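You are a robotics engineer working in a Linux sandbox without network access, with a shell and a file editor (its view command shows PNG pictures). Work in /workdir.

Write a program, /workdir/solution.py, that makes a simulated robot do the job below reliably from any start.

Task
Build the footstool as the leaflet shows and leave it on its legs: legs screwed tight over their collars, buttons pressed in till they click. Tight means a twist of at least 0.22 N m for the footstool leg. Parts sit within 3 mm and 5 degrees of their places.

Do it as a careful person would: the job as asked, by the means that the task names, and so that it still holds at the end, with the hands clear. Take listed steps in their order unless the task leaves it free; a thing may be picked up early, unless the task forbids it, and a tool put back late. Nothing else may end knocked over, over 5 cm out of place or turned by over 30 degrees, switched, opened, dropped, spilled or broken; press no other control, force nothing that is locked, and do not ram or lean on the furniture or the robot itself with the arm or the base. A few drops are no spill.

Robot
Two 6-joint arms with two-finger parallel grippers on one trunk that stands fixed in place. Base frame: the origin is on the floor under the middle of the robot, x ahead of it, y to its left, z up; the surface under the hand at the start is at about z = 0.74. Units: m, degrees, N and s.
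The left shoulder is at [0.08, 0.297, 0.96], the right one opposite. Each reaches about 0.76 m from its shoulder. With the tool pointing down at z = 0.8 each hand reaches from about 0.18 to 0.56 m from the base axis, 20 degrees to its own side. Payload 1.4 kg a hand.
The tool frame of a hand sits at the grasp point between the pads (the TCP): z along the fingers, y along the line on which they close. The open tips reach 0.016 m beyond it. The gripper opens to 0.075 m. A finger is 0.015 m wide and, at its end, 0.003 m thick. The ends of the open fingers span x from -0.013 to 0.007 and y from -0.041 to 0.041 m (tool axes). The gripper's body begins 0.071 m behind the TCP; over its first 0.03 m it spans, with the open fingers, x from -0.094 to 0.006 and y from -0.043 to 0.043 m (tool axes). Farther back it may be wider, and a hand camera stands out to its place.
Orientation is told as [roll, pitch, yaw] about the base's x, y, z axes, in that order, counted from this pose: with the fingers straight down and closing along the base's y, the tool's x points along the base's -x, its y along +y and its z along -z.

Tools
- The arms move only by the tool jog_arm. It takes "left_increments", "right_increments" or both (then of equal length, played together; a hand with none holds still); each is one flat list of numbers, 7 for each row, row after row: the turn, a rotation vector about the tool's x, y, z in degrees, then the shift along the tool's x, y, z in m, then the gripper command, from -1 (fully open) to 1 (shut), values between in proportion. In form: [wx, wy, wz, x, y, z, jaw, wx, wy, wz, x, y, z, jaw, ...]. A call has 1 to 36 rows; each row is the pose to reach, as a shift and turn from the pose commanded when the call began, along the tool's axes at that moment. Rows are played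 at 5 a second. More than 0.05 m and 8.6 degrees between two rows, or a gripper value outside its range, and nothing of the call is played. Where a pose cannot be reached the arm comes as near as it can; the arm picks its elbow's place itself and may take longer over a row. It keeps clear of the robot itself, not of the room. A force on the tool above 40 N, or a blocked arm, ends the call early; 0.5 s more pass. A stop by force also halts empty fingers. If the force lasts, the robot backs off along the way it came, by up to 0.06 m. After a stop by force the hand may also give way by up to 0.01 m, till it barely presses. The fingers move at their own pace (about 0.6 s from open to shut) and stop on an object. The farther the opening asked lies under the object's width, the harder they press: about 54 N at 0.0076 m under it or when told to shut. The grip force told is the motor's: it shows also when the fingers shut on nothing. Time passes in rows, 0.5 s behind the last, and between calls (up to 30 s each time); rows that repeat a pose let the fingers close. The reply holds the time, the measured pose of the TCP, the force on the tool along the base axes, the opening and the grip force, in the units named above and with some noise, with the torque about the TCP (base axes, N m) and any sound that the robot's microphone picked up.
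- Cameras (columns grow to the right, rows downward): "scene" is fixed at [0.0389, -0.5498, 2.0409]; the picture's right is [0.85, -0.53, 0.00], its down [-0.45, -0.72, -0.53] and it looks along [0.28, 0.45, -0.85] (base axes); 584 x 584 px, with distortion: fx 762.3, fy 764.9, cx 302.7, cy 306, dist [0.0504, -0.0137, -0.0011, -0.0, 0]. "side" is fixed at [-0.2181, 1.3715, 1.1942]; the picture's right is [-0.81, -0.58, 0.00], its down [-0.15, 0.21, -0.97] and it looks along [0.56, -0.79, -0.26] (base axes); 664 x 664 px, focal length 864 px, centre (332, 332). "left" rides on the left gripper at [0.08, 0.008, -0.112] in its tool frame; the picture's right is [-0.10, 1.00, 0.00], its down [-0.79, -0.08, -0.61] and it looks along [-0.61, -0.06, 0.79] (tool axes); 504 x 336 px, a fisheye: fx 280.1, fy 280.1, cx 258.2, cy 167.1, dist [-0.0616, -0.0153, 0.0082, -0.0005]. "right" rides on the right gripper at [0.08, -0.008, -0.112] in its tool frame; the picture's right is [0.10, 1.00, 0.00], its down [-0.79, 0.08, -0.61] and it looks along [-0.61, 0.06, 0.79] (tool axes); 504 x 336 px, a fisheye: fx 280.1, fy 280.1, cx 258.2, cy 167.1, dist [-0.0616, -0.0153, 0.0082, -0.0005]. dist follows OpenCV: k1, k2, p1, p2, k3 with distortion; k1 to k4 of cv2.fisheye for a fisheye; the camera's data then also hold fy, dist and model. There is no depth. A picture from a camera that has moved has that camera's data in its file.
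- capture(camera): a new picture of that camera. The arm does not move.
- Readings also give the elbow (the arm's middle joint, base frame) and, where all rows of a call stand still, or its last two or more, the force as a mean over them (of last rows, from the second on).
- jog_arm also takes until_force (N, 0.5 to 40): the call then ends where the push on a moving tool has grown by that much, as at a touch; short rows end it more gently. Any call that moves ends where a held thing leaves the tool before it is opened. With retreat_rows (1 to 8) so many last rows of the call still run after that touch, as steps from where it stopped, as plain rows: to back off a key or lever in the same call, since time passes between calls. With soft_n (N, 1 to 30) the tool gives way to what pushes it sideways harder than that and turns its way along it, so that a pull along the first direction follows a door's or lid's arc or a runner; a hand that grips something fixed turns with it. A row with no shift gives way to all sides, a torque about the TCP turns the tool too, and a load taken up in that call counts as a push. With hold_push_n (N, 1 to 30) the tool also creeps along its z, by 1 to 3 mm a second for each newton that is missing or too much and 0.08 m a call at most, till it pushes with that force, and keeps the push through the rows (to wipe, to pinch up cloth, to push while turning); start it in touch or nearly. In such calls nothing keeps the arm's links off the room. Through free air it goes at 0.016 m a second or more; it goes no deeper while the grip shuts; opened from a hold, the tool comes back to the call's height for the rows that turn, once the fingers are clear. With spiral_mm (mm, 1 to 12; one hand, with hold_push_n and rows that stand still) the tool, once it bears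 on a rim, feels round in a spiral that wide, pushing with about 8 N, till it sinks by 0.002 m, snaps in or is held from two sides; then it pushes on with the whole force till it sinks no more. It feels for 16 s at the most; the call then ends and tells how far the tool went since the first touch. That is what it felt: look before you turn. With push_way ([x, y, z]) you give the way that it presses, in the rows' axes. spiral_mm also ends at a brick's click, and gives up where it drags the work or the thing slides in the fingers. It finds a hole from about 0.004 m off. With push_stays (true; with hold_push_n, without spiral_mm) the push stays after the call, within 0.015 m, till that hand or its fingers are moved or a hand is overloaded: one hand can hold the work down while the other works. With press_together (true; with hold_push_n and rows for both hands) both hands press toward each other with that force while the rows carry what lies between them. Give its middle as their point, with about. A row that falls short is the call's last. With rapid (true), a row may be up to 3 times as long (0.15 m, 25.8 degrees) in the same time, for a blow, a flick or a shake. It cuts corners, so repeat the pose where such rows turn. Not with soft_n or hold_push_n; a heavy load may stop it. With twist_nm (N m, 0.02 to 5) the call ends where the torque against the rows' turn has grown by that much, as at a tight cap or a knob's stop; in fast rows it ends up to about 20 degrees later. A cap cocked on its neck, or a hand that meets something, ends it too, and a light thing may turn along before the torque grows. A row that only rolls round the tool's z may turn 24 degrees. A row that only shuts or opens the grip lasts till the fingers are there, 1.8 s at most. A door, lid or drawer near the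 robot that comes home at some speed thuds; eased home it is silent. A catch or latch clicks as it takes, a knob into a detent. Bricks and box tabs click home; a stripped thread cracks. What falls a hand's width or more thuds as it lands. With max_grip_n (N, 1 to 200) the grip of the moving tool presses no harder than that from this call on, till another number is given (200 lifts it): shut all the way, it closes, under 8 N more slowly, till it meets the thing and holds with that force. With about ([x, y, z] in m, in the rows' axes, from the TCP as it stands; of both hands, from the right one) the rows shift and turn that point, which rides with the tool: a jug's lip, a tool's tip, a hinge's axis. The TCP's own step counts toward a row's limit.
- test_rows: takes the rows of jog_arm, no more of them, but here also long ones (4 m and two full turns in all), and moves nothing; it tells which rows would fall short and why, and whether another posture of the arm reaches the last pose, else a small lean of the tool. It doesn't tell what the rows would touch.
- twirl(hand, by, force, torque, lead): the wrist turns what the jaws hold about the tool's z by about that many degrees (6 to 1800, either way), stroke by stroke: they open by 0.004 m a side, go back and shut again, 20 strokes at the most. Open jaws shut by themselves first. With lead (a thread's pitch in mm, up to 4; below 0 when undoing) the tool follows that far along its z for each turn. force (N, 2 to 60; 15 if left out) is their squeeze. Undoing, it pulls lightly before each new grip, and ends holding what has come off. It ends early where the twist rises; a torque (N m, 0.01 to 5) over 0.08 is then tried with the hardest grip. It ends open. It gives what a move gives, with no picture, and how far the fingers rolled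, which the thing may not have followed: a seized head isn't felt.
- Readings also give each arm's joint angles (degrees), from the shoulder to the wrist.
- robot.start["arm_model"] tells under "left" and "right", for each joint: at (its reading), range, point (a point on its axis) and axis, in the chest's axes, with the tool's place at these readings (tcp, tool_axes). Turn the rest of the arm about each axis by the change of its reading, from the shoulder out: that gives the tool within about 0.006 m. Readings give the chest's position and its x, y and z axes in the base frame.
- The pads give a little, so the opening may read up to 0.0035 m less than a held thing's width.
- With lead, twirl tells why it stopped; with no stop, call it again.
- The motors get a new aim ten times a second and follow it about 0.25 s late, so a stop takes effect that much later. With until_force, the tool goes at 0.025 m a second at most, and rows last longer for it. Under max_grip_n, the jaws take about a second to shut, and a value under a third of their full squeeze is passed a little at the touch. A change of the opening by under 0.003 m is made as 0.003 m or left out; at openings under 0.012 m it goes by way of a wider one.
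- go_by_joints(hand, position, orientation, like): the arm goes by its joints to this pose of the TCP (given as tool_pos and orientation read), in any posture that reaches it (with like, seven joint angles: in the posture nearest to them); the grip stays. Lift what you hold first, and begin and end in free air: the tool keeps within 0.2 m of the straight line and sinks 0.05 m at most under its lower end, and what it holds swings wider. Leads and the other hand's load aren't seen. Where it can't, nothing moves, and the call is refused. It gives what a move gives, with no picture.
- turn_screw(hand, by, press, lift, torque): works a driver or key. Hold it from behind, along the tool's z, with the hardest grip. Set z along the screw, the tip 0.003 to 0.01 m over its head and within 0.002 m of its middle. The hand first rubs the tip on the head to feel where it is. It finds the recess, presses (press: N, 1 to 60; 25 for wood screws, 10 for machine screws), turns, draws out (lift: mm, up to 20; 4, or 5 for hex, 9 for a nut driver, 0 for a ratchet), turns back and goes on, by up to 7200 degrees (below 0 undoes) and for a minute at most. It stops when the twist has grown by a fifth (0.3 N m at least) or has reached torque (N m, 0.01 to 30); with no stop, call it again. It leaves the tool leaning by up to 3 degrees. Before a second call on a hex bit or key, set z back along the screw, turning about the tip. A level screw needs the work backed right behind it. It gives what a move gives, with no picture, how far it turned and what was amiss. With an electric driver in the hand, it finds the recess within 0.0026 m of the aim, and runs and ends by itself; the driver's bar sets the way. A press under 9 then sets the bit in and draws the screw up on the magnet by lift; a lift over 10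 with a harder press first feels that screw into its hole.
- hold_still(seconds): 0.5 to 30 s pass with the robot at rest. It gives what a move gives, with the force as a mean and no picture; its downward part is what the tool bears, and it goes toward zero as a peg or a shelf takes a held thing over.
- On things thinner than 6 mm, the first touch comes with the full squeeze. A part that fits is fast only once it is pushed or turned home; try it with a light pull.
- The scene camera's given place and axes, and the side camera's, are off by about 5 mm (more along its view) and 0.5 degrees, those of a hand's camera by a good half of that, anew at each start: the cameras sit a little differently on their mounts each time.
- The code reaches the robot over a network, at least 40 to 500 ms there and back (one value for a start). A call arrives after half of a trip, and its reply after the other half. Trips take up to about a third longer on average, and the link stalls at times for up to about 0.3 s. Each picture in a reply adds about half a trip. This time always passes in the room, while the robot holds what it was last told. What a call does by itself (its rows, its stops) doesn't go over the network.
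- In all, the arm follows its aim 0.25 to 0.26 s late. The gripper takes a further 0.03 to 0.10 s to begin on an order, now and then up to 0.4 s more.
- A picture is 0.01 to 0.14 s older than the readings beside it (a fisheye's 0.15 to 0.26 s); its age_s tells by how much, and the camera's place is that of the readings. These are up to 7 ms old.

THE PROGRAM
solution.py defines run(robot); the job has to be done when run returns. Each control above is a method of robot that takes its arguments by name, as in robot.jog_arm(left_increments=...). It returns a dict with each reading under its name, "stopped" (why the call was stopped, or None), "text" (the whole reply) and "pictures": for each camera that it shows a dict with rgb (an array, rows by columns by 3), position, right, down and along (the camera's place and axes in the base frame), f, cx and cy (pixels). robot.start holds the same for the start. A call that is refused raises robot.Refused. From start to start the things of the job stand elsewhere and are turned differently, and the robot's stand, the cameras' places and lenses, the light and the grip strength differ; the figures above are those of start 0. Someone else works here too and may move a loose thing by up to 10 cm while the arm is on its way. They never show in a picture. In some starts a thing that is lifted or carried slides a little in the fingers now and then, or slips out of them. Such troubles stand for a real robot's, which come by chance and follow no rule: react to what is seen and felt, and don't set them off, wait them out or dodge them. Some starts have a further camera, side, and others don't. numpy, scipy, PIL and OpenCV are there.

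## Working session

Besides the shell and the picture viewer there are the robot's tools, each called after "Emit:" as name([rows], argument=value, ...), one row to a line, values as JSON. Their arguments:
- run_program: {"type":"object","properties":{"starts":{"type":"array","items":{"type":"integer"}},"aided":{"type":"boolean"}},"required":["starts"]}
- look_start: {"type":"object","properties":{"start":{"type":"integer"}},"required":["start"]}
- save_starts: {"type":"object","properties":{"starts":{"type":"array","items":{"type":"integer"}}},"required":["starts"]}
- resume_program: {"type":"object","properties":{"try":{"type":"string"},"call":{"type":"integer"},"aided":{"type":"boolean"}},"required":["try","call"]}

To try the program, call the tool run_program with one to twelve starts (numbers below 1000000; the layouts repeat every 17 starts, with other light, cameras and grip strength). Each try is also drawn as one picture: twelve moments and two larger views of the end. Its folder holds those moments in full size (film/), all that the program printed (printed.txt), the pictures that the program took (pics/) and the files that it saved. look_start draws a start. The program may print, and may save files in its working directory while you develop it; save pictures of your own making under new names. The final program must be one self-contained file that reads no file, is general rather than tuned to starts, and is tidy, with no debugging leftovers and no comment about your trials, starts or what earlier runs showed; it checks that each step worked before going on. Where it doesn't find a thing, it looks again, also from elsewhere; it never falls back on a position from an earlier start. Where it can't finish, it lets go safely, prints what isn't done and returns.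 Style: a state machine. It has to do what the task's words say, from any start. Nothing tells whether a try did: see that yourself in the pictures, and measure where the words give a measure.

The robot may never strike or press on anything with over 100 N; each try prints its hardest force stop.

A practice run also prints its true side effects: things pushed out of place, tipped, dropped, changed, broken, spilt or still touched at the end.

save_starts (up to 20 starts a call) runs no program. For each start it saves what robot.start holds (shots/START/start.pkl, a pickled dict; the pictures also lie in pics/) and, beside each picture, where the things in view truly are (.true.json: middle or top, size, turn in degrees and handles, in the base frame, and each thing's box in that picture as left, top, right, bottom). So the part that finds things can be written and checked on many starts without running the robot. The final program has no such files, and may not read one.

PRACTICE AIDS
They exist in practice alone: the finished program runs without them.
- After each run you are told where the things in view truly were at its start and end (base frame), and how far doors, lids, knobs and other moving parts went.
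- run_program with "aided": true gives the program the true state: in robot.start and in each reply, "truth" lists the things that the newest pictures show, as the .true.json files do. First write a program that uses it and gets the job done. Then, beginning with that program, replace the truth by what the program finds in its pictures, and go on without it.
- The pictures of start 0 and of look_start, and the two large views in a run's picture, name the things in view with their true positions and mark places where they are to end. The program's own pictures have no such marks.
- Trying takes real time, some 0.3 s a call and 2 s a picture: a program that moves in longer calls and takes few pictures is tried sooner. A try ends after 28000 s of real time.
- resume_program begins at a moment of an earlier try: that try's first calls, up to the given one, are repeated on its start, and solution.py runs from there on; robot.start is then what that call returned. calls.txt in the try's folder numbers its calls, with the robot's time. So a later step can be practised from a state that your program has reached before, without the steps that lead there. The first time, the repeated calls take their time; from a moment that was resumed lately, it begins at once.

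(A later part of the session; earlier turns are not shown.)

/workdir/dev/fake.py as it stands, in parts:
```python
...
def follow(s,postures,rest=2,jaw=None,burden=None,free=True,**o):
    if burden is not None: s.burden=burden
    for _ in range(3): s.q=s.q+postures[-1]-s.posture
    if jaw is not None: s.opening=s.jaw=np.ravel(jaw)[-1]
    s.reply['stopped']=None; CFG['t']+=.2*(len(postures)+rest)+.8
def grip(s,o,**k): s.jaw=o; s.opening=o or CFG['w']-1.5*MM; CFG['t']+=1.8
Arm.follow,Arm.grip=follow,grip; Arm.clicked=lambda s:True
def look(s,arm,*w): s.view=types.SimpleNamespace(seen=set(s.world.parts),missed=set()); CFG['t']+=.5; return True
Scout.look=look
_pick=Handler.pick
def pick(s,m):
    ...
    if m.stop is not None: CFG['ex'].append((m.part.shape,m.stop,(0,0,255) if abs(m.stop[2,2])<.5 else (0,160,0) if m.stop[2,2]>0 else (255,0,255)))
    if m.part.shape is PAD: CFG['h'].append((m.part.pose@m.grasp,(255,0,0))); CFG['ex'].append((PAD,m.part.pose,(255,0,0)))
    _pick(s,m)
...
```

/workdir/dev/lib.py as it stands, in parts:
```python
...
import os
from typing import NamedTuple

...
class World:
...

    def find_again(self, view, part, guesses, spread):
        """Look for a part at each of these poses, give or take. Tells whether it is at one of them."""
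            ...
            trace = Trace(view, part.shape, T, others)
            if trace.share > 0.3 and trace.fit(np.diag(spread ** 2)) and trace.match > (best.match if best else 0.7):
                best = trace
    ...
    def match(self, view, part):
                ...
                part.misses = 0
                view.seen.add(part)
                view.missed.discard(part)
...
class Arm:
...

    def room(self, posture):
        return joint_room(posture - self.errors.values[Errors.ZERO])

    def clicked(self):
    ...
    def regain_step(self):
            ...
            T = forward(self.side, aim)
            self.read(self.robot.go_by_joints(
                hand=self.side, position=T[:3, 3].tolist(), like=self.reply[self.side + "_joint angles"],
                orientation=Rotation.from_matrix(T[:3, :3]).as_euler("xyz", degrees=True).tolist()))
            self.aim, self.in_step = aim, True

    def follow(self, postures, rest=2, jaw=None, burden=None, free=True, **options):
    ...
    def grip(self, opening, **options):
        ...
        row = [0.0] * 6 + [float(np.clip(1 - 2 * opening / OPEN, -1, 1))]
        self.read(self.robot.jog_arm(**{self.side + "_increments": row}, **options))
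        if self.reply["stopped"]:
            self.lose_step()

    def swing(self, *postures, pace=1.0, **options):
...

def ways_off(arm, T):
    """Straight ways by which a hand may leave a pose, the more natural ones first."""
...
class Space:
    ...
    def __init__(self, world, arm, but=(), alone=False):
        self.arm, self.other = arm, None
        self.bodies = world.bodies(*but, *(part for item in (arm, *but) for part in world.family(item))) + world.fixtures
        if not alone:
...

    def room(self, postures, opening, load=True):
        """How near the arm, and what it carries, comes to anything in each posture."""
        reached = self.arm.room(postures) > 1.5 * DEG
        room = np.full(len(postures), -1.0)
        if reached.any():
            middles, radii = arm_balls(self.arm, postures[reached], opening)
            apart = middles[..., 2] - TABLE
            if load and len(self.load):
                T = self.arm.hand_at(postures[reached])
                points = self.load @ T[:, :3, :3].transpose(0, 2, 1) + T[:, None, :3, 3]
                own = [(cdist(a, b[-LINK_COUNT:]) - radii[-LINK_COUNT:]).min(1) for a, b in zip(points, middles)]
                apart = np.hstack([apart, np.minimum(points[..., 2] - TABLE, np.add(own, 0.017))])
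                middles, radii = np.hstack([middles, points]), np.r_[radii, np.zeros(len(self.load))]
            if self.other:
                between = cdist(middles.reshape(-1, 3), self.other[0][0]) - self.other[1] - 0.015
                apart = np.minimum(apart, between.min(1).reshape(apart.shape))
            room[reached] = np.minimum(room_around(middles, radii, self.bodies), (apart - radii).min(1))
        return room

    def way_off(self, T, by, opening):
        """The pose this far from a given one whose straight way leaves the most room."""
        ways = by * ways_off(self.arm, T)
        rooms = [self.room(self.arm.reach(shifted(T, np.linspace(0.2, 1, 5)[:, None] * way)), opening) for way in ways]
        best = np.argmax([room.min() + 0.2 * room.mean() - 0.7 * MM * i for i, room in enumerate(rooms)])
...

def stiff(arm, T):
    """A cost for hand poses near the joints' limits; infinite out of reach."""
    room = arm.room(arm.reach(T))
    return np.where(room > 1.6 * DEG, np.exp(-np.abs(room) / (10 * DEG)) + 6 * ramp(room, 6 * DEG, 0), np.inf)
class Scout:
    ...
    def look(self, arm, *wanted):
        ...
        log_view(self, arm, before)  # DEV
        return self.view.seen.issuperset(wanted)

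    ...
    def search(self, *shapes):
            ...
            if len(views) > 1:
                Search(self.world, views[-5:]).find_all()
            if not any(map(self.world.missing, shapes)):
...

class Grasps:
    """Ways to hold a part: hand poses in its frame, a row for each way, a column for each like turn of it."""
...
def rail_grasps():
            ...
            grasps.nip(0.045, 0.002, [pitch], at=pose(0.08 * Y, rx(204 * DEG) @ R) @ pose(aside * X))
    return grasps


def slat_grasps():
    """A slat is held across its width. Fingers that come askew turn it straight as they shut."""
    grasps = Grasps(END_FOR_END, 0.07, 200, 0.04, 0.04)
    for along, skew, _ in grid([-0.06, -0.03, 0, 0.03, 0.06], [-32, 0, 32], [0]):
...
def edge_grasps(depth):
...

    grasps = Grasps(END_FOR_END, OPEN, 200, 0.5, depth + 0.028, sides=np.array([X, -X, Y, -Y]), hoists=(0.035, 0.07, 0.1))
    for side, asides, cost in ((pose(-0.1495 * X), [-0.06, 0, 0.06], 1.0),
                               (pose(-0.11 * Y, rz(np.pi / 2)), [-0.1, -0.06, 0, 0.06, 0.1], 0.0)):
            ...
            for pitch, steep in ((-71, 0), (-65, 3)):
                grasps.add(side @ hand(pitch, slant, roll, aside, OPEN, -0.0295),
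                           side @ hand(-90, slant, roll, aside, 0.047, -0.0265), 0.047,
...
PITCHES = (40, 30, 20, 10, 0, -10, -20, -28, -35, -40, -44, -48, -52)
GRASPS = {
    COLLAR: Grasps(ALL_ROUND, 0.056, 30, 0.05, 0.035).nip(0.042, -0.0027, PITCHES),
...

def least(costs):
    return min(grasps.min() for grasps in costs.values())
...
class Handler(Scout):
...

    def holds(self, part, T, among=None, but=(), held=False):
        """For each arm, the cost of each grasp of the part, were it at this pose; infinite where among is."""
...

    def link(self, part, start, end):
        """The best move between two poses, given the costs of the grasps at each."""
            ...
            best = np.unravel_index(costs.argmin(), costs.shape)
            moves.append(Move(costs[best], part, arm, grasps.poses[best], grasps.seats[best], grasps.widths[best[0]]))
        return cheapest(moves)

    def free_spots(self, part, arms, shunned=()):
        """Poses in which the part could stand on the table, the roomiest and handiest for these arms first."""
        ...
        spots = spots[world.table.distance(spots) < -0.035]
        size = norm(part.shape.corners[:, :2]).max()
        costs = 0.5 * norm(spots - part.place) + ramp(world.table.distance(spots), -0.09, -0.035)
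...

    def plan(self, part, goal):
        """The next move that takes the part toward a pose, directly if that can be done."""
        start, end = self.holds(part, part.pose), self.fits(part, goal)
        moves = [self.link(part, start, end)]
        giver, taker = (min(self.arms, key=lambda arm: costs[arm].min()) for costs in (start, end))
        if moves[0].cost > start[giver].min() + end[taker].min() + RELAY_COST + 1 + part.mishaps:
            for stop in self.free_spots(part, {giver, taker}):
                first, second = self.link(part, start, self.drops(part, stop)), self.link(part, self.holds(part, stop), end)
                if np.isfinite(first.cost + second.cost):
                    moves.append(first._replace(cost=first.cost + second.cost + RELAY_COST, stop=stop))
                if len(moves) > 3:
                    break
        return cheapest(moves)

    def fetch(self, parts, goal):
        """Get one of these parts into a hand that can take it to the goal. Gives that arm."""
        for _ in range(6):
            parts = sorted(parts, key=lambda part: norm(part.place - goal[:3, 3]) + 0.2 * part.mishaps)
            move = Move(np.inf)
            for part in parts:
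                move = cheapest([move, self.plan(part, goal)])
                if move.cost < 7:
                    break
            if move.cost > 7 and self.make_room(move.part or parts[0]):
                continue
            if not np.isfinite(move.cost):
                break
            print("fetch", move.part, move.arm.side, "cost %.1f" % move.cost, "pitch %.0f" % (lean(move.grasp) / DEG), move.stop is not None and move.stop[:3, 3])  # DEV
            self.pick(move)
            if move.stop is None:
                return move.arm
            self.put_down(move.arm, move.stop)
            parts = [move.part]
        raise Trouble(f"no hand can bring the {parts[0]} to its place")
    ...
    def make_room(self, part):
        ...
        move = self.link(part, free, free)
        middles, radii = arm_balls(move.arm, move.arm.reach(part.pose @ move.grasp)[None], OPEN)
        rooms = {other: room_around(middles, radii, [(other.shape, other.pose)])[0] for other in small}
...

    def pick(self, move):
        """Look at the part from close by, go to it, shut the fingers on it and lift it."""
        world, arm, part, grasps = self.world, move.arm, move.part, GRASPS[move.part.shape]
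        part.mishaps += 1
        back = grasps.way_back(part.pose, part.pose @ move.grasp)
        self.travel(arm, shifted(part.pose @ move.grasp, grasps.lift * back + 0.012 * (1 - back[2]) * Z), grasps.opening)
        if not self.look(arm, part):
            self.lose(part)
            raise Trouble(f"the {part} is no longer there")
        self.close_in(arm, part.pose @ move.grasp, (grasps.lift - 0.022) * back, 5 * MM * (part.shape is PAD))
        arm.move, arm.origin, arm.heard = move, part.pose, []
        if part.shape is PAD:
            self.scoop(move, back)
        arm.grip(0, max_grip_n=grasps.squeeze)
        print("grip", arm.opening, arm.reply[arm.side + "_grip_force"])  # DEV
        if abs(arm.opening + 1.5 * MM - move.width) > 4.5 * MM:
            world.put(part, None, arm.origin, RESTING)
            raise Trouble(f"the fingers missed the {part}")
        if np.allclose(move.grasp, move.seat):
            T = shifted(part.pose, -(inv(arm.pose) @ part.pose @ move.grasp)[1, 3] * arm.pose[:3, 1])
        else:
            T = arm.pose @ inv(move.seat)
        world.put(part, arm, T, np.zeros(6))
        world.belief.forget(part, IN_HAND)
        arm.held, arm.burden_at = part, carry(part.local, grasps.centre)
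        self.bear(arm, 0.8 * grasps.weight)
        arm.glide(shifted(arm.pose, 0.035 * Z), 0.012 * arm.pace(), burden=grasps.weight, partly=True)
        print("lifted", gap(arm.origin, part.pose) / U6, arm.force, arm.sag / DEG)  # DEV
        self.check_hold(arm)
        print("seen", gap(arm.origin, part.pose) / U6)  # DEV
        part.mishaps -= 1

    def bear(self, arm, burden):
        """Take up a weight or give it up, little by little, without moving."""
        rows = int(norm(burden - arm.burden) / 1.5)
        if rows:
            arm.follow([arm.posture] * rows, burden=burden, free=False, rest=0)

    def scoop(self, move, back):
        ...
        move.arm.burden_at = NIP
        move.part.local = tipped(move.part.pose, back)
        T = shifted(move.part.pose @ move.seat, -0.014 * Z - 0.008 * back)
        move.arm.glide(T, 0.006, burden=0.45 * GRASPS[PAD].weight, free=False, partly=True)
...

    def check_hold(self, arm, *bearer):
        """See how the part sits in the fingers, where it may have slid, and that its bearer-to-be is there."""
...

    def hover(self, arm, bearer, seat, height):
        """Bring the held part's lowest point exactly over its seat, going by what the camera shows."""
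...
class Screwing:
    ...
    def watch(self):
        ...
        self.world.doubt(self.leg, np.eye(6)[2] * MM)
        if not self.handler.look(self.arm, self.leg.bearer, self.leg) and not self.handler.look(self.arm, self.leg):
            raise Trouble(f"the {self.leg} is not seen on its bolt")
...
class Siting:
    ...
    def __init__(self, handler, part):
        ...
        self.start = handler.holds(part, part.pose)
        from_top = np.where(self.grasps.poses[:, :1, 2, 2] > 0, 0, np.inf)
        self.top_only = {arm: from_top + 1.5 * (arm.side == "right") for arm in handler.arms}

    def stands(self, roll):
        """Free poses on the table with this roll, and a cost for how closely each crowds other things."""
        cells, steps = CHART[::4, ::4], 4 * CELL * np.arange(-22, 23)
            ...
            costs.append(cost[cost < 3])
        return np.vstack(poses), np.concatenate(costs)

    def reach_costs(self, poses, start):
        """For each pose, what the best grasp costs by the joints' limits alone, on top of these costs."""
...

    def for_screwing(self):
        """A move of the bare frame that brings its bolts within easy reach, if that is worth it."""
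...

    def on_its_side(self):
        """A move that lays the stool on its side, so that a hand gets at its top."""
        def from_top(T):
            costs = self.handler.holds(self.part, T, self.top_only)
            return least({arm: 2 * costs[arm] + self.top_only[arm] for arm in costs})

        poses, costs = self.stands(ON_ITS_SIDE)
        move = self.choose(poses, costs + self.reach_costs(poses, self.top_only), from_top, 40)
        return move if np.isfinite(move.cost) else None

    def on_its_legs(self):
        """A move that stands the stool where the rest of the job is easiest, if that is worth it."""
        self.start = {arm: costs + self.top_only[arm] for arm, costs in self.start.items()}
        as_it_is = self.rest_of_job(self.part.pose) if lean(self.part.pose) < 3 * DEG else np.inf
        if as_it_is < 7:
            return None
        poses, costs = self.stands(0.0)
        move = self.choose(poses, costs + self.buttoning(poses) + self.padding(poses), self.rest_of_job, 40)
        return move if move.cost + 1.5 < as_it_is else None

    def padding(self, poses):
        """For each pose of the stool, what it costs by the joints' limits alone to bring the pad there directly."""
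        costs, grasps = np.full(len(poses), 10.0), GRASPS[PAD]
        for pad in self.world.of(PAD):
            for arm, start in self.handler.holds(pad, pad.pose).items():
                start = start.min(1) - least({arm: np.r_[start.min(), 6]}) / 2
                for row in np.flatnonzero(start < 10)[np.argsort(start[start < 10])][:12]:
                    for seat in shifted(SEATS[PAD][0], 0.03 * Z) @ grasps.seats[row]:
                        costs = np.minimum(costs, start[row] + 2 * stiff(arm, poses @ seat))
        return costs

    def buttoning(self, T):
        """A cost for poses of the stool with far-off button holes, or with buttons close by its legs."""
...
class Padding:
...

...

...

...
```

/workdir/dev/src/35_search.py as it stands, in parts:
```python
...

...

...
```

```bash
cd /workdir/dev; python - <<'E'
from ed import *
cut('60','class Grasps:','def slat_grasps','''TIP = 19 * DEG


def tipping(shape, T, back, angle=TIP):
    """The motion that raises a resting part on the side that lies this way, while its far edge stays down."""
    R = Rotation.from_rotvec(angle * cross(back, Z)).as_matrix()
    corners = carry(T, shape.corners)
    heel = corners[(R[..., 2, :] @ corners.T).argmin(-1)]
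    return pose(heel * [1, 1, 0] + corners[:, 2].min() * Z - (R @ heel[..., None])[..., 0], R)


class Grasp(NamedTuple):
    """Poses of a hand in a part's frame: before it shuts, once it is shut, and where it comes from and goes back to."""
    open: np.ndarray
    shut: np.ndarray
    entry: np.ndarray

    def at(self, T):
        return Grasp(*(T @ hand for hand in self))

    def pick(self, index):
        return Grasp(*(hands[index] for hands in self))

    @property
    def back(self):
        return unit((self.entry - self.open)[..., :3, 3])


class Grasps:
    """The ways to hold a kind of part: a row for each way, a column for each like turn of the part."""

    def __init__(self, shape, turns, opening, squeeze, mass, lift, centre=np.zeros(3)):
        self.shape, self.turns, self.opening, self.squeeze = shape, pose(R=turns), opening, squeeze
        self.weight, self.lift, self.centre = -9.81 * mass * Z, lift, centre
        self.all = Grasp(*np.zeros((3, 0, len(turns), 4, 4)))
        self.widths = self.costs = self.fitting_costs = np.zeros(0)
        self.bulky = shape in (STOOL, PAD)

    def add(self, grasp, width, cost, fitting_cost=0.0):
        self.all = Grasp(*(np.vstack([old, [new]]) for old, new in zip(self.all, grasp.at(self.turns))))
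        self.widths, self.costs = np.r_[self.widths, width], np.r_[self.costs, cost]
        self.fitting_costs = np.r_[self.fitting_costs, fitting_cost]

    def nip(self, width, level, pitches, by_tips=True, at=np.eye(4), skew=0.0, cost=0.0, fitting_cost=0.0, swing=0.0):
        """Nip at a level, or with the fingers' lowest corner on it, tilted about the closing line."""
        for pitch in np.array(pitches) * DEG:
            rise = by_tips * 0.007 * (np.cos(pitch) + abs(np.sin(pitch)))
            T = pose((level + rise) * Z - ry(pitch) @ NIP, ry(pitch))
            entry = moved(at @ shifted(T, self.lift * Z), np.r_[0, 0, 0, swing * X])
            self.add(Grasp(at @ pose(R=rz(skew)) @ T, at @ T, entry), width, cost + pitch ** 2 + max(pitch, 0),
                     fitting_cost + 4 * ramp(abs(pitch), 28 * DEG, 55 * DEG))
        return self

    def placed(self, grasp, T):
        """A grasp's poses with the part at this pose. Small parts, however they lie, are taken from above."""
        hands = grasp.at(T)
        return hands if self.bulky else hands._replace(entry=shifted(hands.open, self.lift * Z))

    def stages(self, grasp, T, aim):
        """The hand's poses, empty and laden, where the part is to be "taken" from a pose, or "put" or "fitted" there."""
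        hands = self.placed(grasp, T)
        empty = hands.open if aim == "taken" or aim == "put" and self.shape is PAD else hands.shut
        laden, entries = hands.shut, [hands.entry]
        if self.bulky and aim != "fitted":
            laden = tipping(self.shape, T, hands.back) @ laden
            if self.shape is PAD:
                entries += [shifted(hands.entry, up * Z) for up in (0.04, 0.08)]
            else:
                empty = tipping(self.shape, T, hands.back, TIP / 2) @ empty
        return [shifted(empty, 4 * MM * Z), *entries], [shifted(laden, up * Z) for up in (4 * MM, 0.035)]

    def strain(self, arm, grasp, empty, laden):
        """A cost for stages near the joints' limits; infinite out of reach."""
        centres = (inv(grasp.shut) @ np.r_[self.centre, 1])[..., :3]
        others = [stiff(arm, T) for T in empty[1:]] + [stiff(arm, T, self.weight, centres) for T in laden[1 - self.bulky:]]
        return stiff(arm, empty[0]) + np.max(others, 0)

    def cramped(self, space, grasp, T, aim):
        """A cost for grasps that come near the joints' limits or other things; infinite if they are barred."""
        empty, laden = self.stages(grasp, T, aim)
        costs = self.strain(space.arm, grasp, empty, laden) + 20 * empty[0][..., 2, 1] ** 2 * (not self.bulky)
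        for stage in empty + laden * self.bulky:
            some = np.isfinite(costs)
            room = space.room(space.arm.reach(stage[some]), self.opening, load=False)
            costs[some] += np.where(room > 1.5 * MM, 4 * ramp(room, 5 * MM, 0), np.inf)
        return costs


def rail_grasps(shape):
    """The frame is held across a long rail, from below. Between its legs the hand has little play;
    then the rail may also be held from its outer edge or its top."""
    grasps = Grasps(shape, END_FOR_END, 0.06, 200, *((0.68, 0.04) if shape is FRAME else (1.1, 0.05, -0.022 * Z)))
    for R in END_FOR_END:
        below = pose(0.08 * Y, rx(np.pi) @ R)
        if shape is FRAME:
            grasps.nip(0.04, -0.0105, PITCHES[:-3], at=below)
        else:
            for pitch, aside in ((10, -0.018), (15, -0.03)):
                grasps.nip(0.04, -0.0105, [pitch], at=below @ pose(aside * X), cost=-40 * aside, swing=TIP)
            grasps.nip(0.025, -0.034, PITCHES[:-2], at=pose(0.1 * Y, rx(-np.pi / 2) @ R), swing=TIP)
            grasps.nip(0.04, -0.016, PITCHES[:-2], at=pose(0.08 * Y, R))
    return grasps


''')
rep('60','Grasps(END_FOR_END, 0.07, 200, 0.04, 0.04)','Grasps(SLAT, END_FOR_END, 0.07, 200, 0.04, 0.04)')
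cut('60','    grasps = Grasps(END_FOR_END, OPEN','    for side, asides','    grasps = Grasps(PAD, END_FOR_END, OPEN, 200, 0.5, depth + 0.028)\n')
cut('60','                grasps.add(side @ hand(pitch','    return grasps','''                T = hand(pitch, slant, roll, aside, OPEN, -0.0295)
                grasp = Grasp(T, hand(-90, slant, roll, aside, 0.047, -0.0265), shifted(T, -grasps.lift * X))
                grasps.add(grasp.at(side), 0.047, cost + steep + (slant / 40) ** 2 + (aside / 0.065) ** 2)
''')
rep('60','entries += [shifted(hands.entry, up * Z) for up in (0.04, 0.08)]','entries = [shifted(hands.entry, up * Z) for up in (4 * MM, 0.04, 0.08)]')
cut('60','GRASPS = {','def least','''GRASPS = {grasps.shape: grasps for grasps in (
    Grasps(COLLAR, ALL_ROUND, 0.056, 30, 0.05, 0.035).nip(0.042, -0.0027, PITCHES),
    Grasps(BUTTON, ALL_ROUND, 0.04, 25, 0.005, 0.035).nip(0.026, -0.0065, PITCHES + (-56,))
    .nip(0.026, 0, (-110, -90, -70, 70, 90, 110), False, fitting_cost=np.inf)
    .nip(0.026, -0.0027, (40, 20, 0, -20, -40, -48), at=pose(R=rx(np.pi)), cost=1, fitting_cost=np.inf),
    Grasps(LEG, ALL_ROUND, 0.047, 30, 0.07, 0.05).nip(0.032, 0.003, PITCHES, False)
    .nip(0.028, 0.04, (0, -20, -40, -52, -60, -68, -75), False, cost=0.3, fitting_cost=np.inf)
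    .nip(0.032, 0.003, (-125, -105, -87, -68, 55, 70, 87, 105, 125), False, cost=0.3, fitting_cost=np.inf),
    slat_grasps(), rail_grasps(FRAME), rail_grasps(STOOL), edge_grasps(0.021))}
IN_HAND = np.r_[1.5 * MM, 0.7 * MM, 1.5 * MM, 1.2 * DEG, 3 * DEG, 1.2 * DEG]
RELAY_COST = 1.5


class Move(NamedTuple):
    """A part is taken by a hand with a grasp; if it has to be passed on, it is put down at a stop."""
    cost: float
    part: Part = None
    arm: Arm = None
    grasp: Grasp = None
    width: float = None
    stop: np.ndarray = None


''')
cut('60','    def holds(','    def link(','''    def holds(self, part, T, aim="taken", among=None, but=()):
        """For each arm, the cost of each grasp of the part, were it at this pose; infinite where among is."""
        grasps, costs = GRASPS[part.shape], {}
        for arm in self.arms:
            space = Space(self.world, arm, [part, *but] + self.world.of(SLAT) * (part.shape is PAD), alone=True)
            own = grasps.costs / 2 + (grasps.fitting_costs if aim == "fitted" else 0)
            rows = np.isfinite(own if among is None else own + among[arm].min(1))
            costs[arm] = np.full(grasps.all.open.shape[:2], np.inf)
            if rows.any():
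                costs[arm][rows] = own[rows, None] + grasps.cramped(space, grasps.all.pick(rows), T, aim)
        return costs

    def fits(self, part, T):
        return self.holds(part, shifted(T, 0.024 * Z * (part.shape is PAD)), "fitted")

''')
rep('60','grasps.poses[best], grasps.seats[best], grasps','grasps.all.pick(best), grasps')
rep('60','''    def free_spots(self, part, arms, shunned=()):''','''    def free_spots(self, part, arms, shunned=(), size=None):''')
rep('60','size = norm(part.shape.corners[:, :2]).max()','size = size or norm(part.shape.corners[:, :2]).max()')
cut('60','    def plan(','    def fetch(','''    def plan(self, part, goal):
        """The next move that takes the part toward a pose, directly if that can be done."""
        start, end = self.holds(part, part.pose), self.fits(part, goal)
        moves = [self.link(part, start, end)]
        giver, taker = (min(self.arms, key=lambda arm: costs[arm].min()) for costs in (start, end))
        if moves[0].cost > start[giver].min() + end[taker].min() + RELAY_COST + 1 + part.mishaps:
            for stop in self.free_spots(part, {giver, taker}):
                first = self.link(part, start, self.holds(part, stop, "put", start))
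                if np.isfinite(first.cost):
                    cost = first.cost + RELAY_COST + self.link(part, self.holds(part, stop, among=end), end).cost
                    moves += [first._replace(cost=cost, stop=stop)] * bool(np.isfinite(cost))
                if len(moves) > 3:
                    break
        if cheapest(moves).cost > 18 and lean(part.pose) > 20 * DEG and np.isfinite(start[giver].min()):
            moves.append(self.tumble(part, giver, start))
        return cheapest(moves)

    def tumble(self, part, arm, start):
        """A move that stands a fallen part up, or lays it so that it can be stood up, or at least more nearly."""
        moves, grasps = [], GRASPS[part.shape]
        for spot in islice(self.free_spots(part, [arm], size=part.shape.radius), 0, 12, 3):
            standing = self.holds(part, spot, "put")
            moves.append(self.link(part, start, standing)._replace(stop=spot))
            for lie in (lie for lie in LIES if lie.shape is part.shape and 0 < lie.tilt < 100):
                for stop in shifted(grasps.turns[::4] @ lie.poses[0], [*spot[:2, 3], TABLE]):
                    move = self.link(part, start, self.holds(part, stop, "put", start))
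                    if np.isfinite(move.cost):
                        onward = self.link(part, self.holds(part, stop, among=standing), standing).cost
                        moves.append(move._replace(cost=move.cost + min(onward + 2, 10 + 4 * lean(stop)), stop=stop))
        move = cheapest(moves)
        return move._replace(cost=move.cost + 4)

''')
rep('00','from typing','from itertools import islice\nfrom typing')
rep('35','self.shape, self.levels, self.spread = shape, levels, spread','self.shape, self.tilt, self.levels, self.spread = shape, tilt, levels, spread')
rep('35','''    Lie(BUTTON, 180,''','''    Lie(BUTTON, 90, 0.013, [0.013], np.arange(0, 360, 30), RESTING * [1, 1, 3, 12, 12, 5]),
        Lie(BUTTON, 180,''')
rep('35','''        return (self.world.table.distance(T[:3, 3]) < 0
                and all(other.distance(carry(inv(at), T[:3, 3])) > (7 * MM if other is shape else -MM)
                        for other, at in bodies))''','''        return self.world.table.distance(T[:3, 3]) < 0 and all(
            other.distance(carry(inv(at), T[:3, 3])) > (7 * MM if other is shape else -MM)
            and other.distance(carry(inv(at) @ T, shape.solids[0].corners)).min() > -overlap for other, at in bodies)''')
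rep('35','def is_free(self, shape, T):','def is_free(self, shape, T, overlap=np.inf):')
rep('35','self.is_free(lie.shape, T):','self.is_free(lie.shape, T, 2.5 * MM):')
rep('60','move.arm.reach(part.pose @ move.grasp)[None]','move.arm.reach(part.pose @ move.grasp.open)[None]')
rep('60','self.link(part, start, self.drops(part, stop))','self.link(part, start, self.holds(part, stop, "put", start))')
rep('90','self.drops(slat, stop)','self.holds(slat, stop, "put", start)')
cut('60','    def pick(self, move)','    def bear(','''    def pick(self, move):
        """Look at the part from close by, go to it, shut the fingers on it and lift it."""
        world, arm, part, grasps = self.world, move.arm, move.part, GRASPS[move.part.shape]
        part.mishaps += 1
        hands = grasps.placed(move.grasp, part.pose)
        self.travel(arm, shifted(hands.entry, 0.012 * (1 - hands.back[2]) * Z), grasps.opening)
        self.make_sure(arm, part)
        self.close_in(arm, part.pose @ move.grasp.open, (grasps.lift - 0.022) * hands.back, 5 * MM * (part.shape is PAD))
        if part.shape is BUTTON and self.look(arm, part):
            arm.nudge(NIP, carry(part.pose @ move.grasp.open, NIP), MM)
        arm.move, arm.origin, arm.heard = move, part.pose, []
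        if part.shape is PAD:
            self.scoop(move, hands.back)
        arm.grip(0, max_grip_n=grasps.squeeze)
        print("grip", arm.opening, arm.reply[arm.side + "_grip_force"])  # DEV
        if abs(arm.opening + 1.5 * MM - move.width) > 4.5 * MM:
            world.put(part, None, arm.origin, RESTING)
            raise Trouble(f"the fingers missed the {part}")
        if np.allclose(move.grasp.open, move.grasp.shut):
            T = shifted(part.pose, -(inv(arm.pose) @ part.pose @ move.grasp.shut)[1, 3] * arm.pose[:3, 1])
        else:
            T = arm.pose @ inv(move.grasp.shut)
        world.put(part, arm, T, np.zeros(6))
        world.belief.forget(part, IN_HAND)
        arm.held, arm.burden_at = part, carry(part.local, grasps.centre)
        self.bear(arm, 0.8 * grasps.weight)
        arm.glide(shifted(arm.pose, 0.035 * Z), 0.012 * arm.pace(), burden=grasps.weight, partly=True)
        print("lifted", gap(arm.origin, part.pose) / U6, arm.force, arm.sag / DEG)  # DEV
        self.check_hold(arm)
        print("seen", gap(arm.origin, part.pose) / U6)  # DEV
        part.mishaps -= 1

    def make_sure(self, arm, part):
        if not self.look(arm, part):
            self.lose(part)
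            raise Trouble(f"the {part} is not where it should be")

''')
rep('60','''        move.part.local = tipped(move.part.pose, back)
        T = shifted(move.part.pose @ move.seat,''','''        move.part.local = tipping(PAD, move.part.pose, back) @ move.part.pose
        T = shifted(move.part.pose @ move.grasp.shut,''')
cut('60','    def check_hold(','    def hover(','''    def see_hold(self, arm, *others):
        """See how the part sits in the fingers, where it may have slid. Tells whether that could be seen."""
        part, world = arm.held, self.world
        if part.shape.taper:
            low, high, wide, narrow = part.shape.taper
            slid = np.interp(arm.opening / 2, [narrow, wide], [high, low]) - carry(inv(part.local), NIP)[2]
            if slid > 0.008:
                part.local = part.local @ pose(-slid * Z)
                world.doubt(part, 4 * SLID)
        self.look(arm, part, *others)
        match = self.view.seen.get(part, 0.6 if part in self.view.missed else 1)
        if match < 0.8:
            swung = arm.pose @ pose(NIP, ry(np.array([0, -14, 14, -30, 30]) * DEG)) @ shifted(part.local, -NIP)
            sunk = np.arange(0, min(0.045, part.shape.radius), 0.008)
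            guesses = np.vstack([shifted(swung, -by * Z) for by in sunk])
            world.find_again(self.view, part, guesses, 3 * SLID, match + 0.1)
            print("slid", match, self.view.seen.get(part), gap(inv(arm.move.grasp.shut), part.local) / U6, arm.opening)  # DEV
        return part not in self.view.missed

    def check_hold(self, arm, *bearer):
        """Make sure that the part is still held well, and that its bearer-to-be is there."""
        part = arm.held
        for _ in range(2):
            if self.see_hold(arm, *bearer) and all(self.view.seen.keys() & {one, *self.world.family(one)} for one in bearer):
                if bearer and norm(carry(inv(part.local), NIP) - carry(arm.move.grasp.shut, NIP)) > 0.022:
                    raise Trouble(f"the {part} has slid far in the fingers")
                return
        raise Trouble(f"the {part} or its place is not seen as expected")

    def present_grasp(self, arm):
        return arm.move.grasp.at(inv(arm.move.grasp.shut @ arm.held.local))

    def best_turn(self, arm, T, aim="fitted"):
        """Of the poses in which the held part looks as at this one, the one that the hand reaches best."""
        part, grasps = arm.held, GRASPS[arm.held.shape]
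        turned = self.present_grasp(arm).at(grasps.turns)
        costs = grasps.cramped(Space(self.world, arm, alone=True), turned, T, aim)
        costs += 0.1 * np.nan_to_num(np.abs(arm.reach(T @ turned.shut) - arm.posture)[:, 5])
        if not np.isfinite(costs.min()):
            raise Trouble(f"as it sits in the hand, the {part} cannot be brought to {np.round(T[:3, 3], 3)}")
        return T @ grasps.turns[costs.argmin()]

    def put_down(self, arm, T):
        """Stand the held part on the table. A hand that holds it from one side lets the far side touch first."""
        part, T = arm.held, self.best_turn(arm, T, "put")
        back = GRASPS[part.shape].placed(self.present_grasp(arm), T).back
        landing = tipping(part.shape, T, back) @ T
        self.travel(arm, shifted(landing, 0.03 * Z) @ inv(part.local))
        seen = self.see_hold(arm)
        if seen:
            above = shifted(landing, (0.008 + 0.04 * part.shape.radius) * Z)
            arm.glide(above @ inv(part.local), 0.012 * arm.pace(), partly=True)
        height = np.inf
        while 1.5 * MM < part.place[2] - landing[2, 3] < height - 2.5 * MM:
            height = part.place[2] - landing[2, 3]
            self.lower(arm, min(height + MM, 0.012))
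        print("put down", gap(landing, part.pose) / U6, arm.force)  # DEV
        if seen and part.place[2] - landing[2, 3] > 0.011 + 0.01 * part.mishaps:
            self.last_known.append(T[:3, 3] * [1, 1, 0] + TABLE * Z)
            raise Trouble(f"something lies in the way of the {part}")
        T = moved(T, gap(landing, part.pose) * [1, 1, 0, 0, 0, 1])
        if GRASPS[part.shape].bulky:
            self.let_down(arm, T, back)
        else:
            self.release(arm, None, T, RESTING)

    def let_down(self, arm, T, back):
        """Tip a bulky part into its resting pose as far as the hand can go along, and let it sink the rest."""
        part, grasps, hands = arm.held, GRASPS[arm.held.shape], self.present_grasp(arm).at(T)
        self.bear(arm, 0.3 * grasps.weight)
        arc = arm.reach(np.array([tipping(part.shape, T, back, angle) for angle in np.linspace(TIP, 0, 14)]) @ hands.shut)
        count = int(np.cumprod(Space(self.world, arm).room(arc, grasps.opening, load=False) > 0).sum())
        arm.follow([arm.posture, *arc[1:count]], burden=np.zeros(3), free=False)
        print("let down", count, gap(T, part.pose) / U6, arm.force)  # DEV
        arm.held = None
        self.world.put(part, None, T, RESTING * [2, 2, 2, 1, 1, 1])
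        for opening in np.linspace(arm.opening, grasps.opening, 4)[1:]:
            arm.grip(opening)
        arm.glide(shifted(arm.pose, arm.miss(hands.open)), 0.005, free=False, partly=True)
        arm.glide(shifted(arm.pose, 0.025 * back), 0.008, free=False, partly=True)
        arm.glide(hands.entry, 0.008, free=False, partly=True)
        self.make_sure(arm, part)
        print("released", gap(T, part.pose) / U6)  # DEV

''')
rep('30','''    def find_again(self, view, part, guesses, spread):''','''    def find_again(self, view, part, guesses, spread, least=0.7):''')
rep('30','(best.match if best else 0.7)','(best.match if best else least)')
rep('30','view.seen.add(part)','view.seen[part] = trace.match')
rep('55','self.view.seen.issuperset(wanted)','self.view.seen.keys() >= set(wanted)')
rep('55','''def stiff(arm, T):''','''def stiff(arm, T, *burden):''')
rep('55','room = arm.room(arm.reach(T))','room = arm.room(arm.reach(T), *burden)')
rep('55','Search(self.world, views[-5:]).find_all()','Search(self.world, views[-5:]).find_all(max(0.68, 0.9 - 0.04 * len(views)))')
rep('35','def find_all(self):','def find_all(self, least=0.68):')
rep('35','self.find(*shapes)]','self.find(*shapes, least=least)]')
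rep('35','def find(self, *shapes, least=0.68):','def find(self, *shapes, least):')
rep('40','''    def room(self, posture):
        return joint_room(posture - self.errors.values[Errors.ZERO])
''','''    def room(self, posture, weight=np.zeros(3), at=NIP):
        """How far from the joints' limits a posture is, and the aim that would bear a weight in it."""
        q = posture - self.errors.values[Errors.ZERO]
        if norm(weight) < 2:
            return joint_room(q)
        T, places, axes, _ = chain(self.side, posture)
        point = T[..., :3, 3] + (T[..., :3, :3] @ at[..., None])[..., 0]
        torques = np.sum(axes * cross(point[..., None, :] - places, weight), -1)
        return np.minimum(joint_room(q), joint_room(q - torques / STIFFNESS) + 2 * DEG)
''')
rep('40','''            self.read(self.robot.go_by_joints(
                hand=self.side, position=T[:3, 3].tolist(), like=self.reply[self.side + "_joint angles"],
                orientation=Rotation.from_matrix(T[:3, :3]).as_euler("xyz", degrees=True).tolist()))
            self.aim, self.in_step = aim, True
''','''            with suppress(self.robot.Refused):
                self.read(self.robot.go_by_joints(
                    hand=self.side, position=T[:3, 3].tolist(), like=self.reply[self.side + "_joint angles"],
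                    orientation=Rotation.from_matrix(T[:3, :3]).as_euler("xyz", degrees=True).tolist()))
                self.aim, self.in_step = aim, True
''')
rep('00','from itertools','from contextlib import suppress\nfrom itertools')
rep('40','''        self.read(self.robot.jog_arm(**{self.side + "_increments": row}, **options))
        if self.reply["stopped"]:
            self.lose_step()
''','''        for _ in range(3):
            self.read(self.robot.jog_arm(**{self.side + "_increments": row}, **options))
            if self.reply["stopped"]:
                self.lose_step()
            if opening or self.reply[self.side + "_grip_force"] > 8:
                break
''')
cut('50','    def room(self, postures','    def way_off','''    def room(self, postures, opening, load=True):
        """How near the arm, and what it carries, comes to anything in each posture."""
        reached = self.arm.room(postures, *self.burden * load) > 1.5 * DEG
        room = np.full(len(postures), -1.0)
        if reached.any():
            middles, radii = arm_balls(self.arm, postures[reached], opening)
            apart = middles[..., 2] - TABLE
            if load and len(self.load):
                T = self.arm.hand_at(postures[reached])
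                points = self.load @ T[:, :3, :3].transpose(0, 2, 1) + T[:, None, :3, 3]
                own = [(cdist(a, b[-LINK_COUNT:]) - radii[-LINK_COUNT:]).min(1) for a, b in zip(points, middles)]
                apart = np.hstack([np.minimum(points[..., 2] - TABLE, np.add(own, 0.017)), apart])
                middles, radii = np.hstack([points, middles]), np.r_[np.zeros(len(self.load)), radii]
            for end in (ROOT[self.arm.side] - 0.09 * Z, middles[:, 3 - LINK_COUNT, None]):
                own = from_segment(middles[:, :-LINK_COUNT], ROOT[self.arm.side], end) - 0.06
                apart[:, :-LINK_COUNT] = np.minimum(apart[:, :-LINK_COUNT], own)
            if self.other:
                between = cdist(middles.reshape(-1, 3), self.other[0][0]) - self.other[1] - 0.015
                apart = np.minimum(apart, between.min(1).reshape(apart.shape))
            room[reached] = np.minimum(room_around(middles, radii, self.bodies), (apart - radii).min(1))
        return room

''')
rep('50','''        self.arm, self.other = arm, None
''','''        self.arm, self.other, self.burden = arm, None, (arm.burden, arm.burden_at)
''')
rep('50','def ways_off','''def from_segment(points, a, b):
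    share = np.clip(np.sum((points - a) * (b - a), -1) / norm(b - a) ** 2, 0, 1)
    return norm(points - a - share[..., None] * (b - a))


def ways_off''')
cut('65','        if not self.handler.look(self.arm, self.leg.bearer, self.leg)','    def run','''        if not (self.handler.look(self.arm, self.leg.bearer) and self.leg.misses < 2 or self.handler.look(self.arm, self.leg)):
            if self.leg.misses > 1:
                self.handler.lose(self.leg)
            raise Trouble(f"the {self.leg} is not seen on its bolt")

''')
# siting
cut('70','        from_top = np.where','    def stands','''        self.top_only, self.edge_only = ({arm: np.where(self.grasps.all.back[:, :1] @ side > 0.5, 0, np.inf)
                                          for arm in handler.arms} for side in (Z, Y))

''')
cut('70','    def reach_costs','    def for_screwing','''    def reach_costs(self, poses, start, aim):
        """For each of these poses of one roll, what the best grasp costs by the joints' limits alone, and at the start."""
        costs, grasps = np.full(len(poses), np.inf), self.grasps
        for arm in self.handler.arms:
            rows = start[arm].min(1) + grasps.costs / 2
            for row, turn in np.ndindex(grasps.all.open.shape[:2]):
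                grasp = grasps.all.pick((row, turn))
                if np.isfinite(rows[row]) and (poses[0] @ grasp.open)[2, 3] > poses[0, 2, 3] - 0.04:
                    stages = ([poses @ (inv(poses[0]) @ T) for T in hands] for hands in grasps.stages(grasp, poses[0], aim))
                    costs = np.minimum(costs, rows[row] + grasps.strain(arm, grasp, *stages))
        return costs

    def choose(self, poses, costs, outlook, count):
        """Weigh so many unlike poses, the likeliest first. Gives the best move for which there is a way."""
        moves = []
        for _ in range(4 * count):
            if len(moves) < count and np.isfinite(costs).any():
                T = poses[costs.argmin()]
                move = self.handler.link(self.part, self.start, self.handler.holds(self.part, T, "put", self.start))
                if np.isfinite(move.cost):
                    move = move._replace(cost=move.cost + costs.min() / 2 + outlook(T), stop=T)
                moves += [move] * bool(np.isfinite(move.cost))
                costs[norm((poses - T) @ [0.2, 0, 0, 1]) + norm((poses - T) @ [-0.2, 0, 0, 1]) < 0.06] = np.inf
        self.moves = moves  # DEV
        return next(filter(self.has_way, sorted(moves, key=lambda move: move.cost)[:8]), Move(np.inf))

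    def has_way(self, move):
        grasps, space = self.grasps, Space(self.world, move.arm, [self.part], alone=True)
        space.load = carry(inv(move.grasp.shut), self.part.shape.skin)
        space.burden = grasps.weight, carry(inv(move.grasp.shut), grasps.centre)
        turned = move.grasp.at(grasps.turns)
        last = turned.pick(grasps.cramped(space, turned, move.stop, "put").argmin())
        ends = grasps.stages(move.grasp, self.part.pose, "taken")[1][1], grasps.stages(last, move.stop, "put")[1][1]
        try:
            space.route(*move.arm.reach(np.array(ends)), move.width)
        except Trouble:
            return False
        return True

''')
rep('70','''        return np.vstack(poses), np.concatenate(costs)
''','''        poses, costs = np.vstack(poses), np.concatenate(costs)
        costs += self.reach_costs(poses, self.start, "put") if len(poses) else 0
        return poses[np.isfinite(costs)], costs[np.isfinite(costs)]
''')
rep('70','Free poses on the table with this roll, and a cost for how closely each crowds other things.','Free poses on the table with this roll, and a cost for how crowded and hard to reach each is.')
cut('70','    def on_its_side','    def padding','''    def on_its_side(self):
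        """A move that lays the stool on its side, so that a hand gets at the edge of its upper rail."""
        def by_the_edge(T):
            return 2 * least(self.handler.holds(self.part, T, among=self.edge_only))

        poses, costs = self.stands(ON_ITS_SIDE)
        move = self.choose(poses, costs + self.reach_costs(poses, self.edge_only, "taken"), by_the_edge, 40)
        return move if np.isfinite(move.cost) else None

    def on_its_legs(self):
        """A move that stands the stool where the rest of the job is easiest, if that is worth it."""
        def outlook(T):
            return min(self.rest_of_job(T), np.inf if upright else 12 + least(self.handler.holds(self.part, T, among=self.top_only)))

        upright = lean(self.part.pose) < 3 * DEG
        as_it_is = self.rest_of_job(self.part.pose) if upright else np.inf
        if as_it_is < 7:
            return None
        poses, costs = self.stands(0.0)
        move = self.choose(poses, costs + self.buttoning(poses) + self.padding(poses), outlook, 40)
        return move if move.cost < np.inf and (not upright or self.rest_of_job(move.stop) + 3 < as_it_is) else None

''')
cut('70','        costs, grasps = np.full(len(poses), 10.0)','    def buttoning','''        costs, grasps = np.full(len(poses), 10.0), GRASPS[PAD]
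        for pad in self.world.of(PAD):
            for arm, start in self.handler.holds(pad, pad.pose).items():
                start = start.min(1) - min(start.min(), 6) / 2
                for row in np.flatnonzero(start < 10)[np.argsort(start[start < 10])][:12]:
                    for hand in grasps.all.shut[row]:
                        T = poses @ shifted(SEATS[PAD][0] @ hand, 0.03 * Z)
                        costs = np.minimum(costs, start[row] + 2 * stiff(arm, T, grasps.weight, inv(hand)[:3, 3]))
        return costs

''')
rep('70','''        costs, grasps = np.full(len(poses), np.inf), self.grasps
        for arm in self.handler.arms:
''','''        costs, grasps = np.full(len(poses), np.inf), self.grasps
        for arm in self.handler.arms * bool(len(poses)):
''')
rep('70',' if len(poses) else 0','')
cut('75','    def back(self, T):','    def over_seat','''    def back(self, T):
        return self.arm.move.grasp.at(T).back

''')
rep('75','inv(self.arm.move.seat)','inv(self.arm.move.grasp.shut)')
rep('fake.py','seen=set(s.world.parts)','seen=dict.fromkeys(s.world.parts,1)')
rep('fake.py','m.part.pose@m.grasp','m.part.pose@m.grasp.open')
rep('fake.py',"o or CFG['w']-1.5*MM","o or CFG['w']")
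E
grep -n 'seen' src/10_view.py src/35_search.py src/90_job.py jobs.py
```

```text
src/10_view.py:13:        self.arm, self.seen, self.missed = arm, set(), set()
src/35_search.py:61:    """Finds things by laying pictures over one another, as if seen from above."""
src/90_job.py:36:            raise Trouble(f"no further {shape.name} is to be seen")
```

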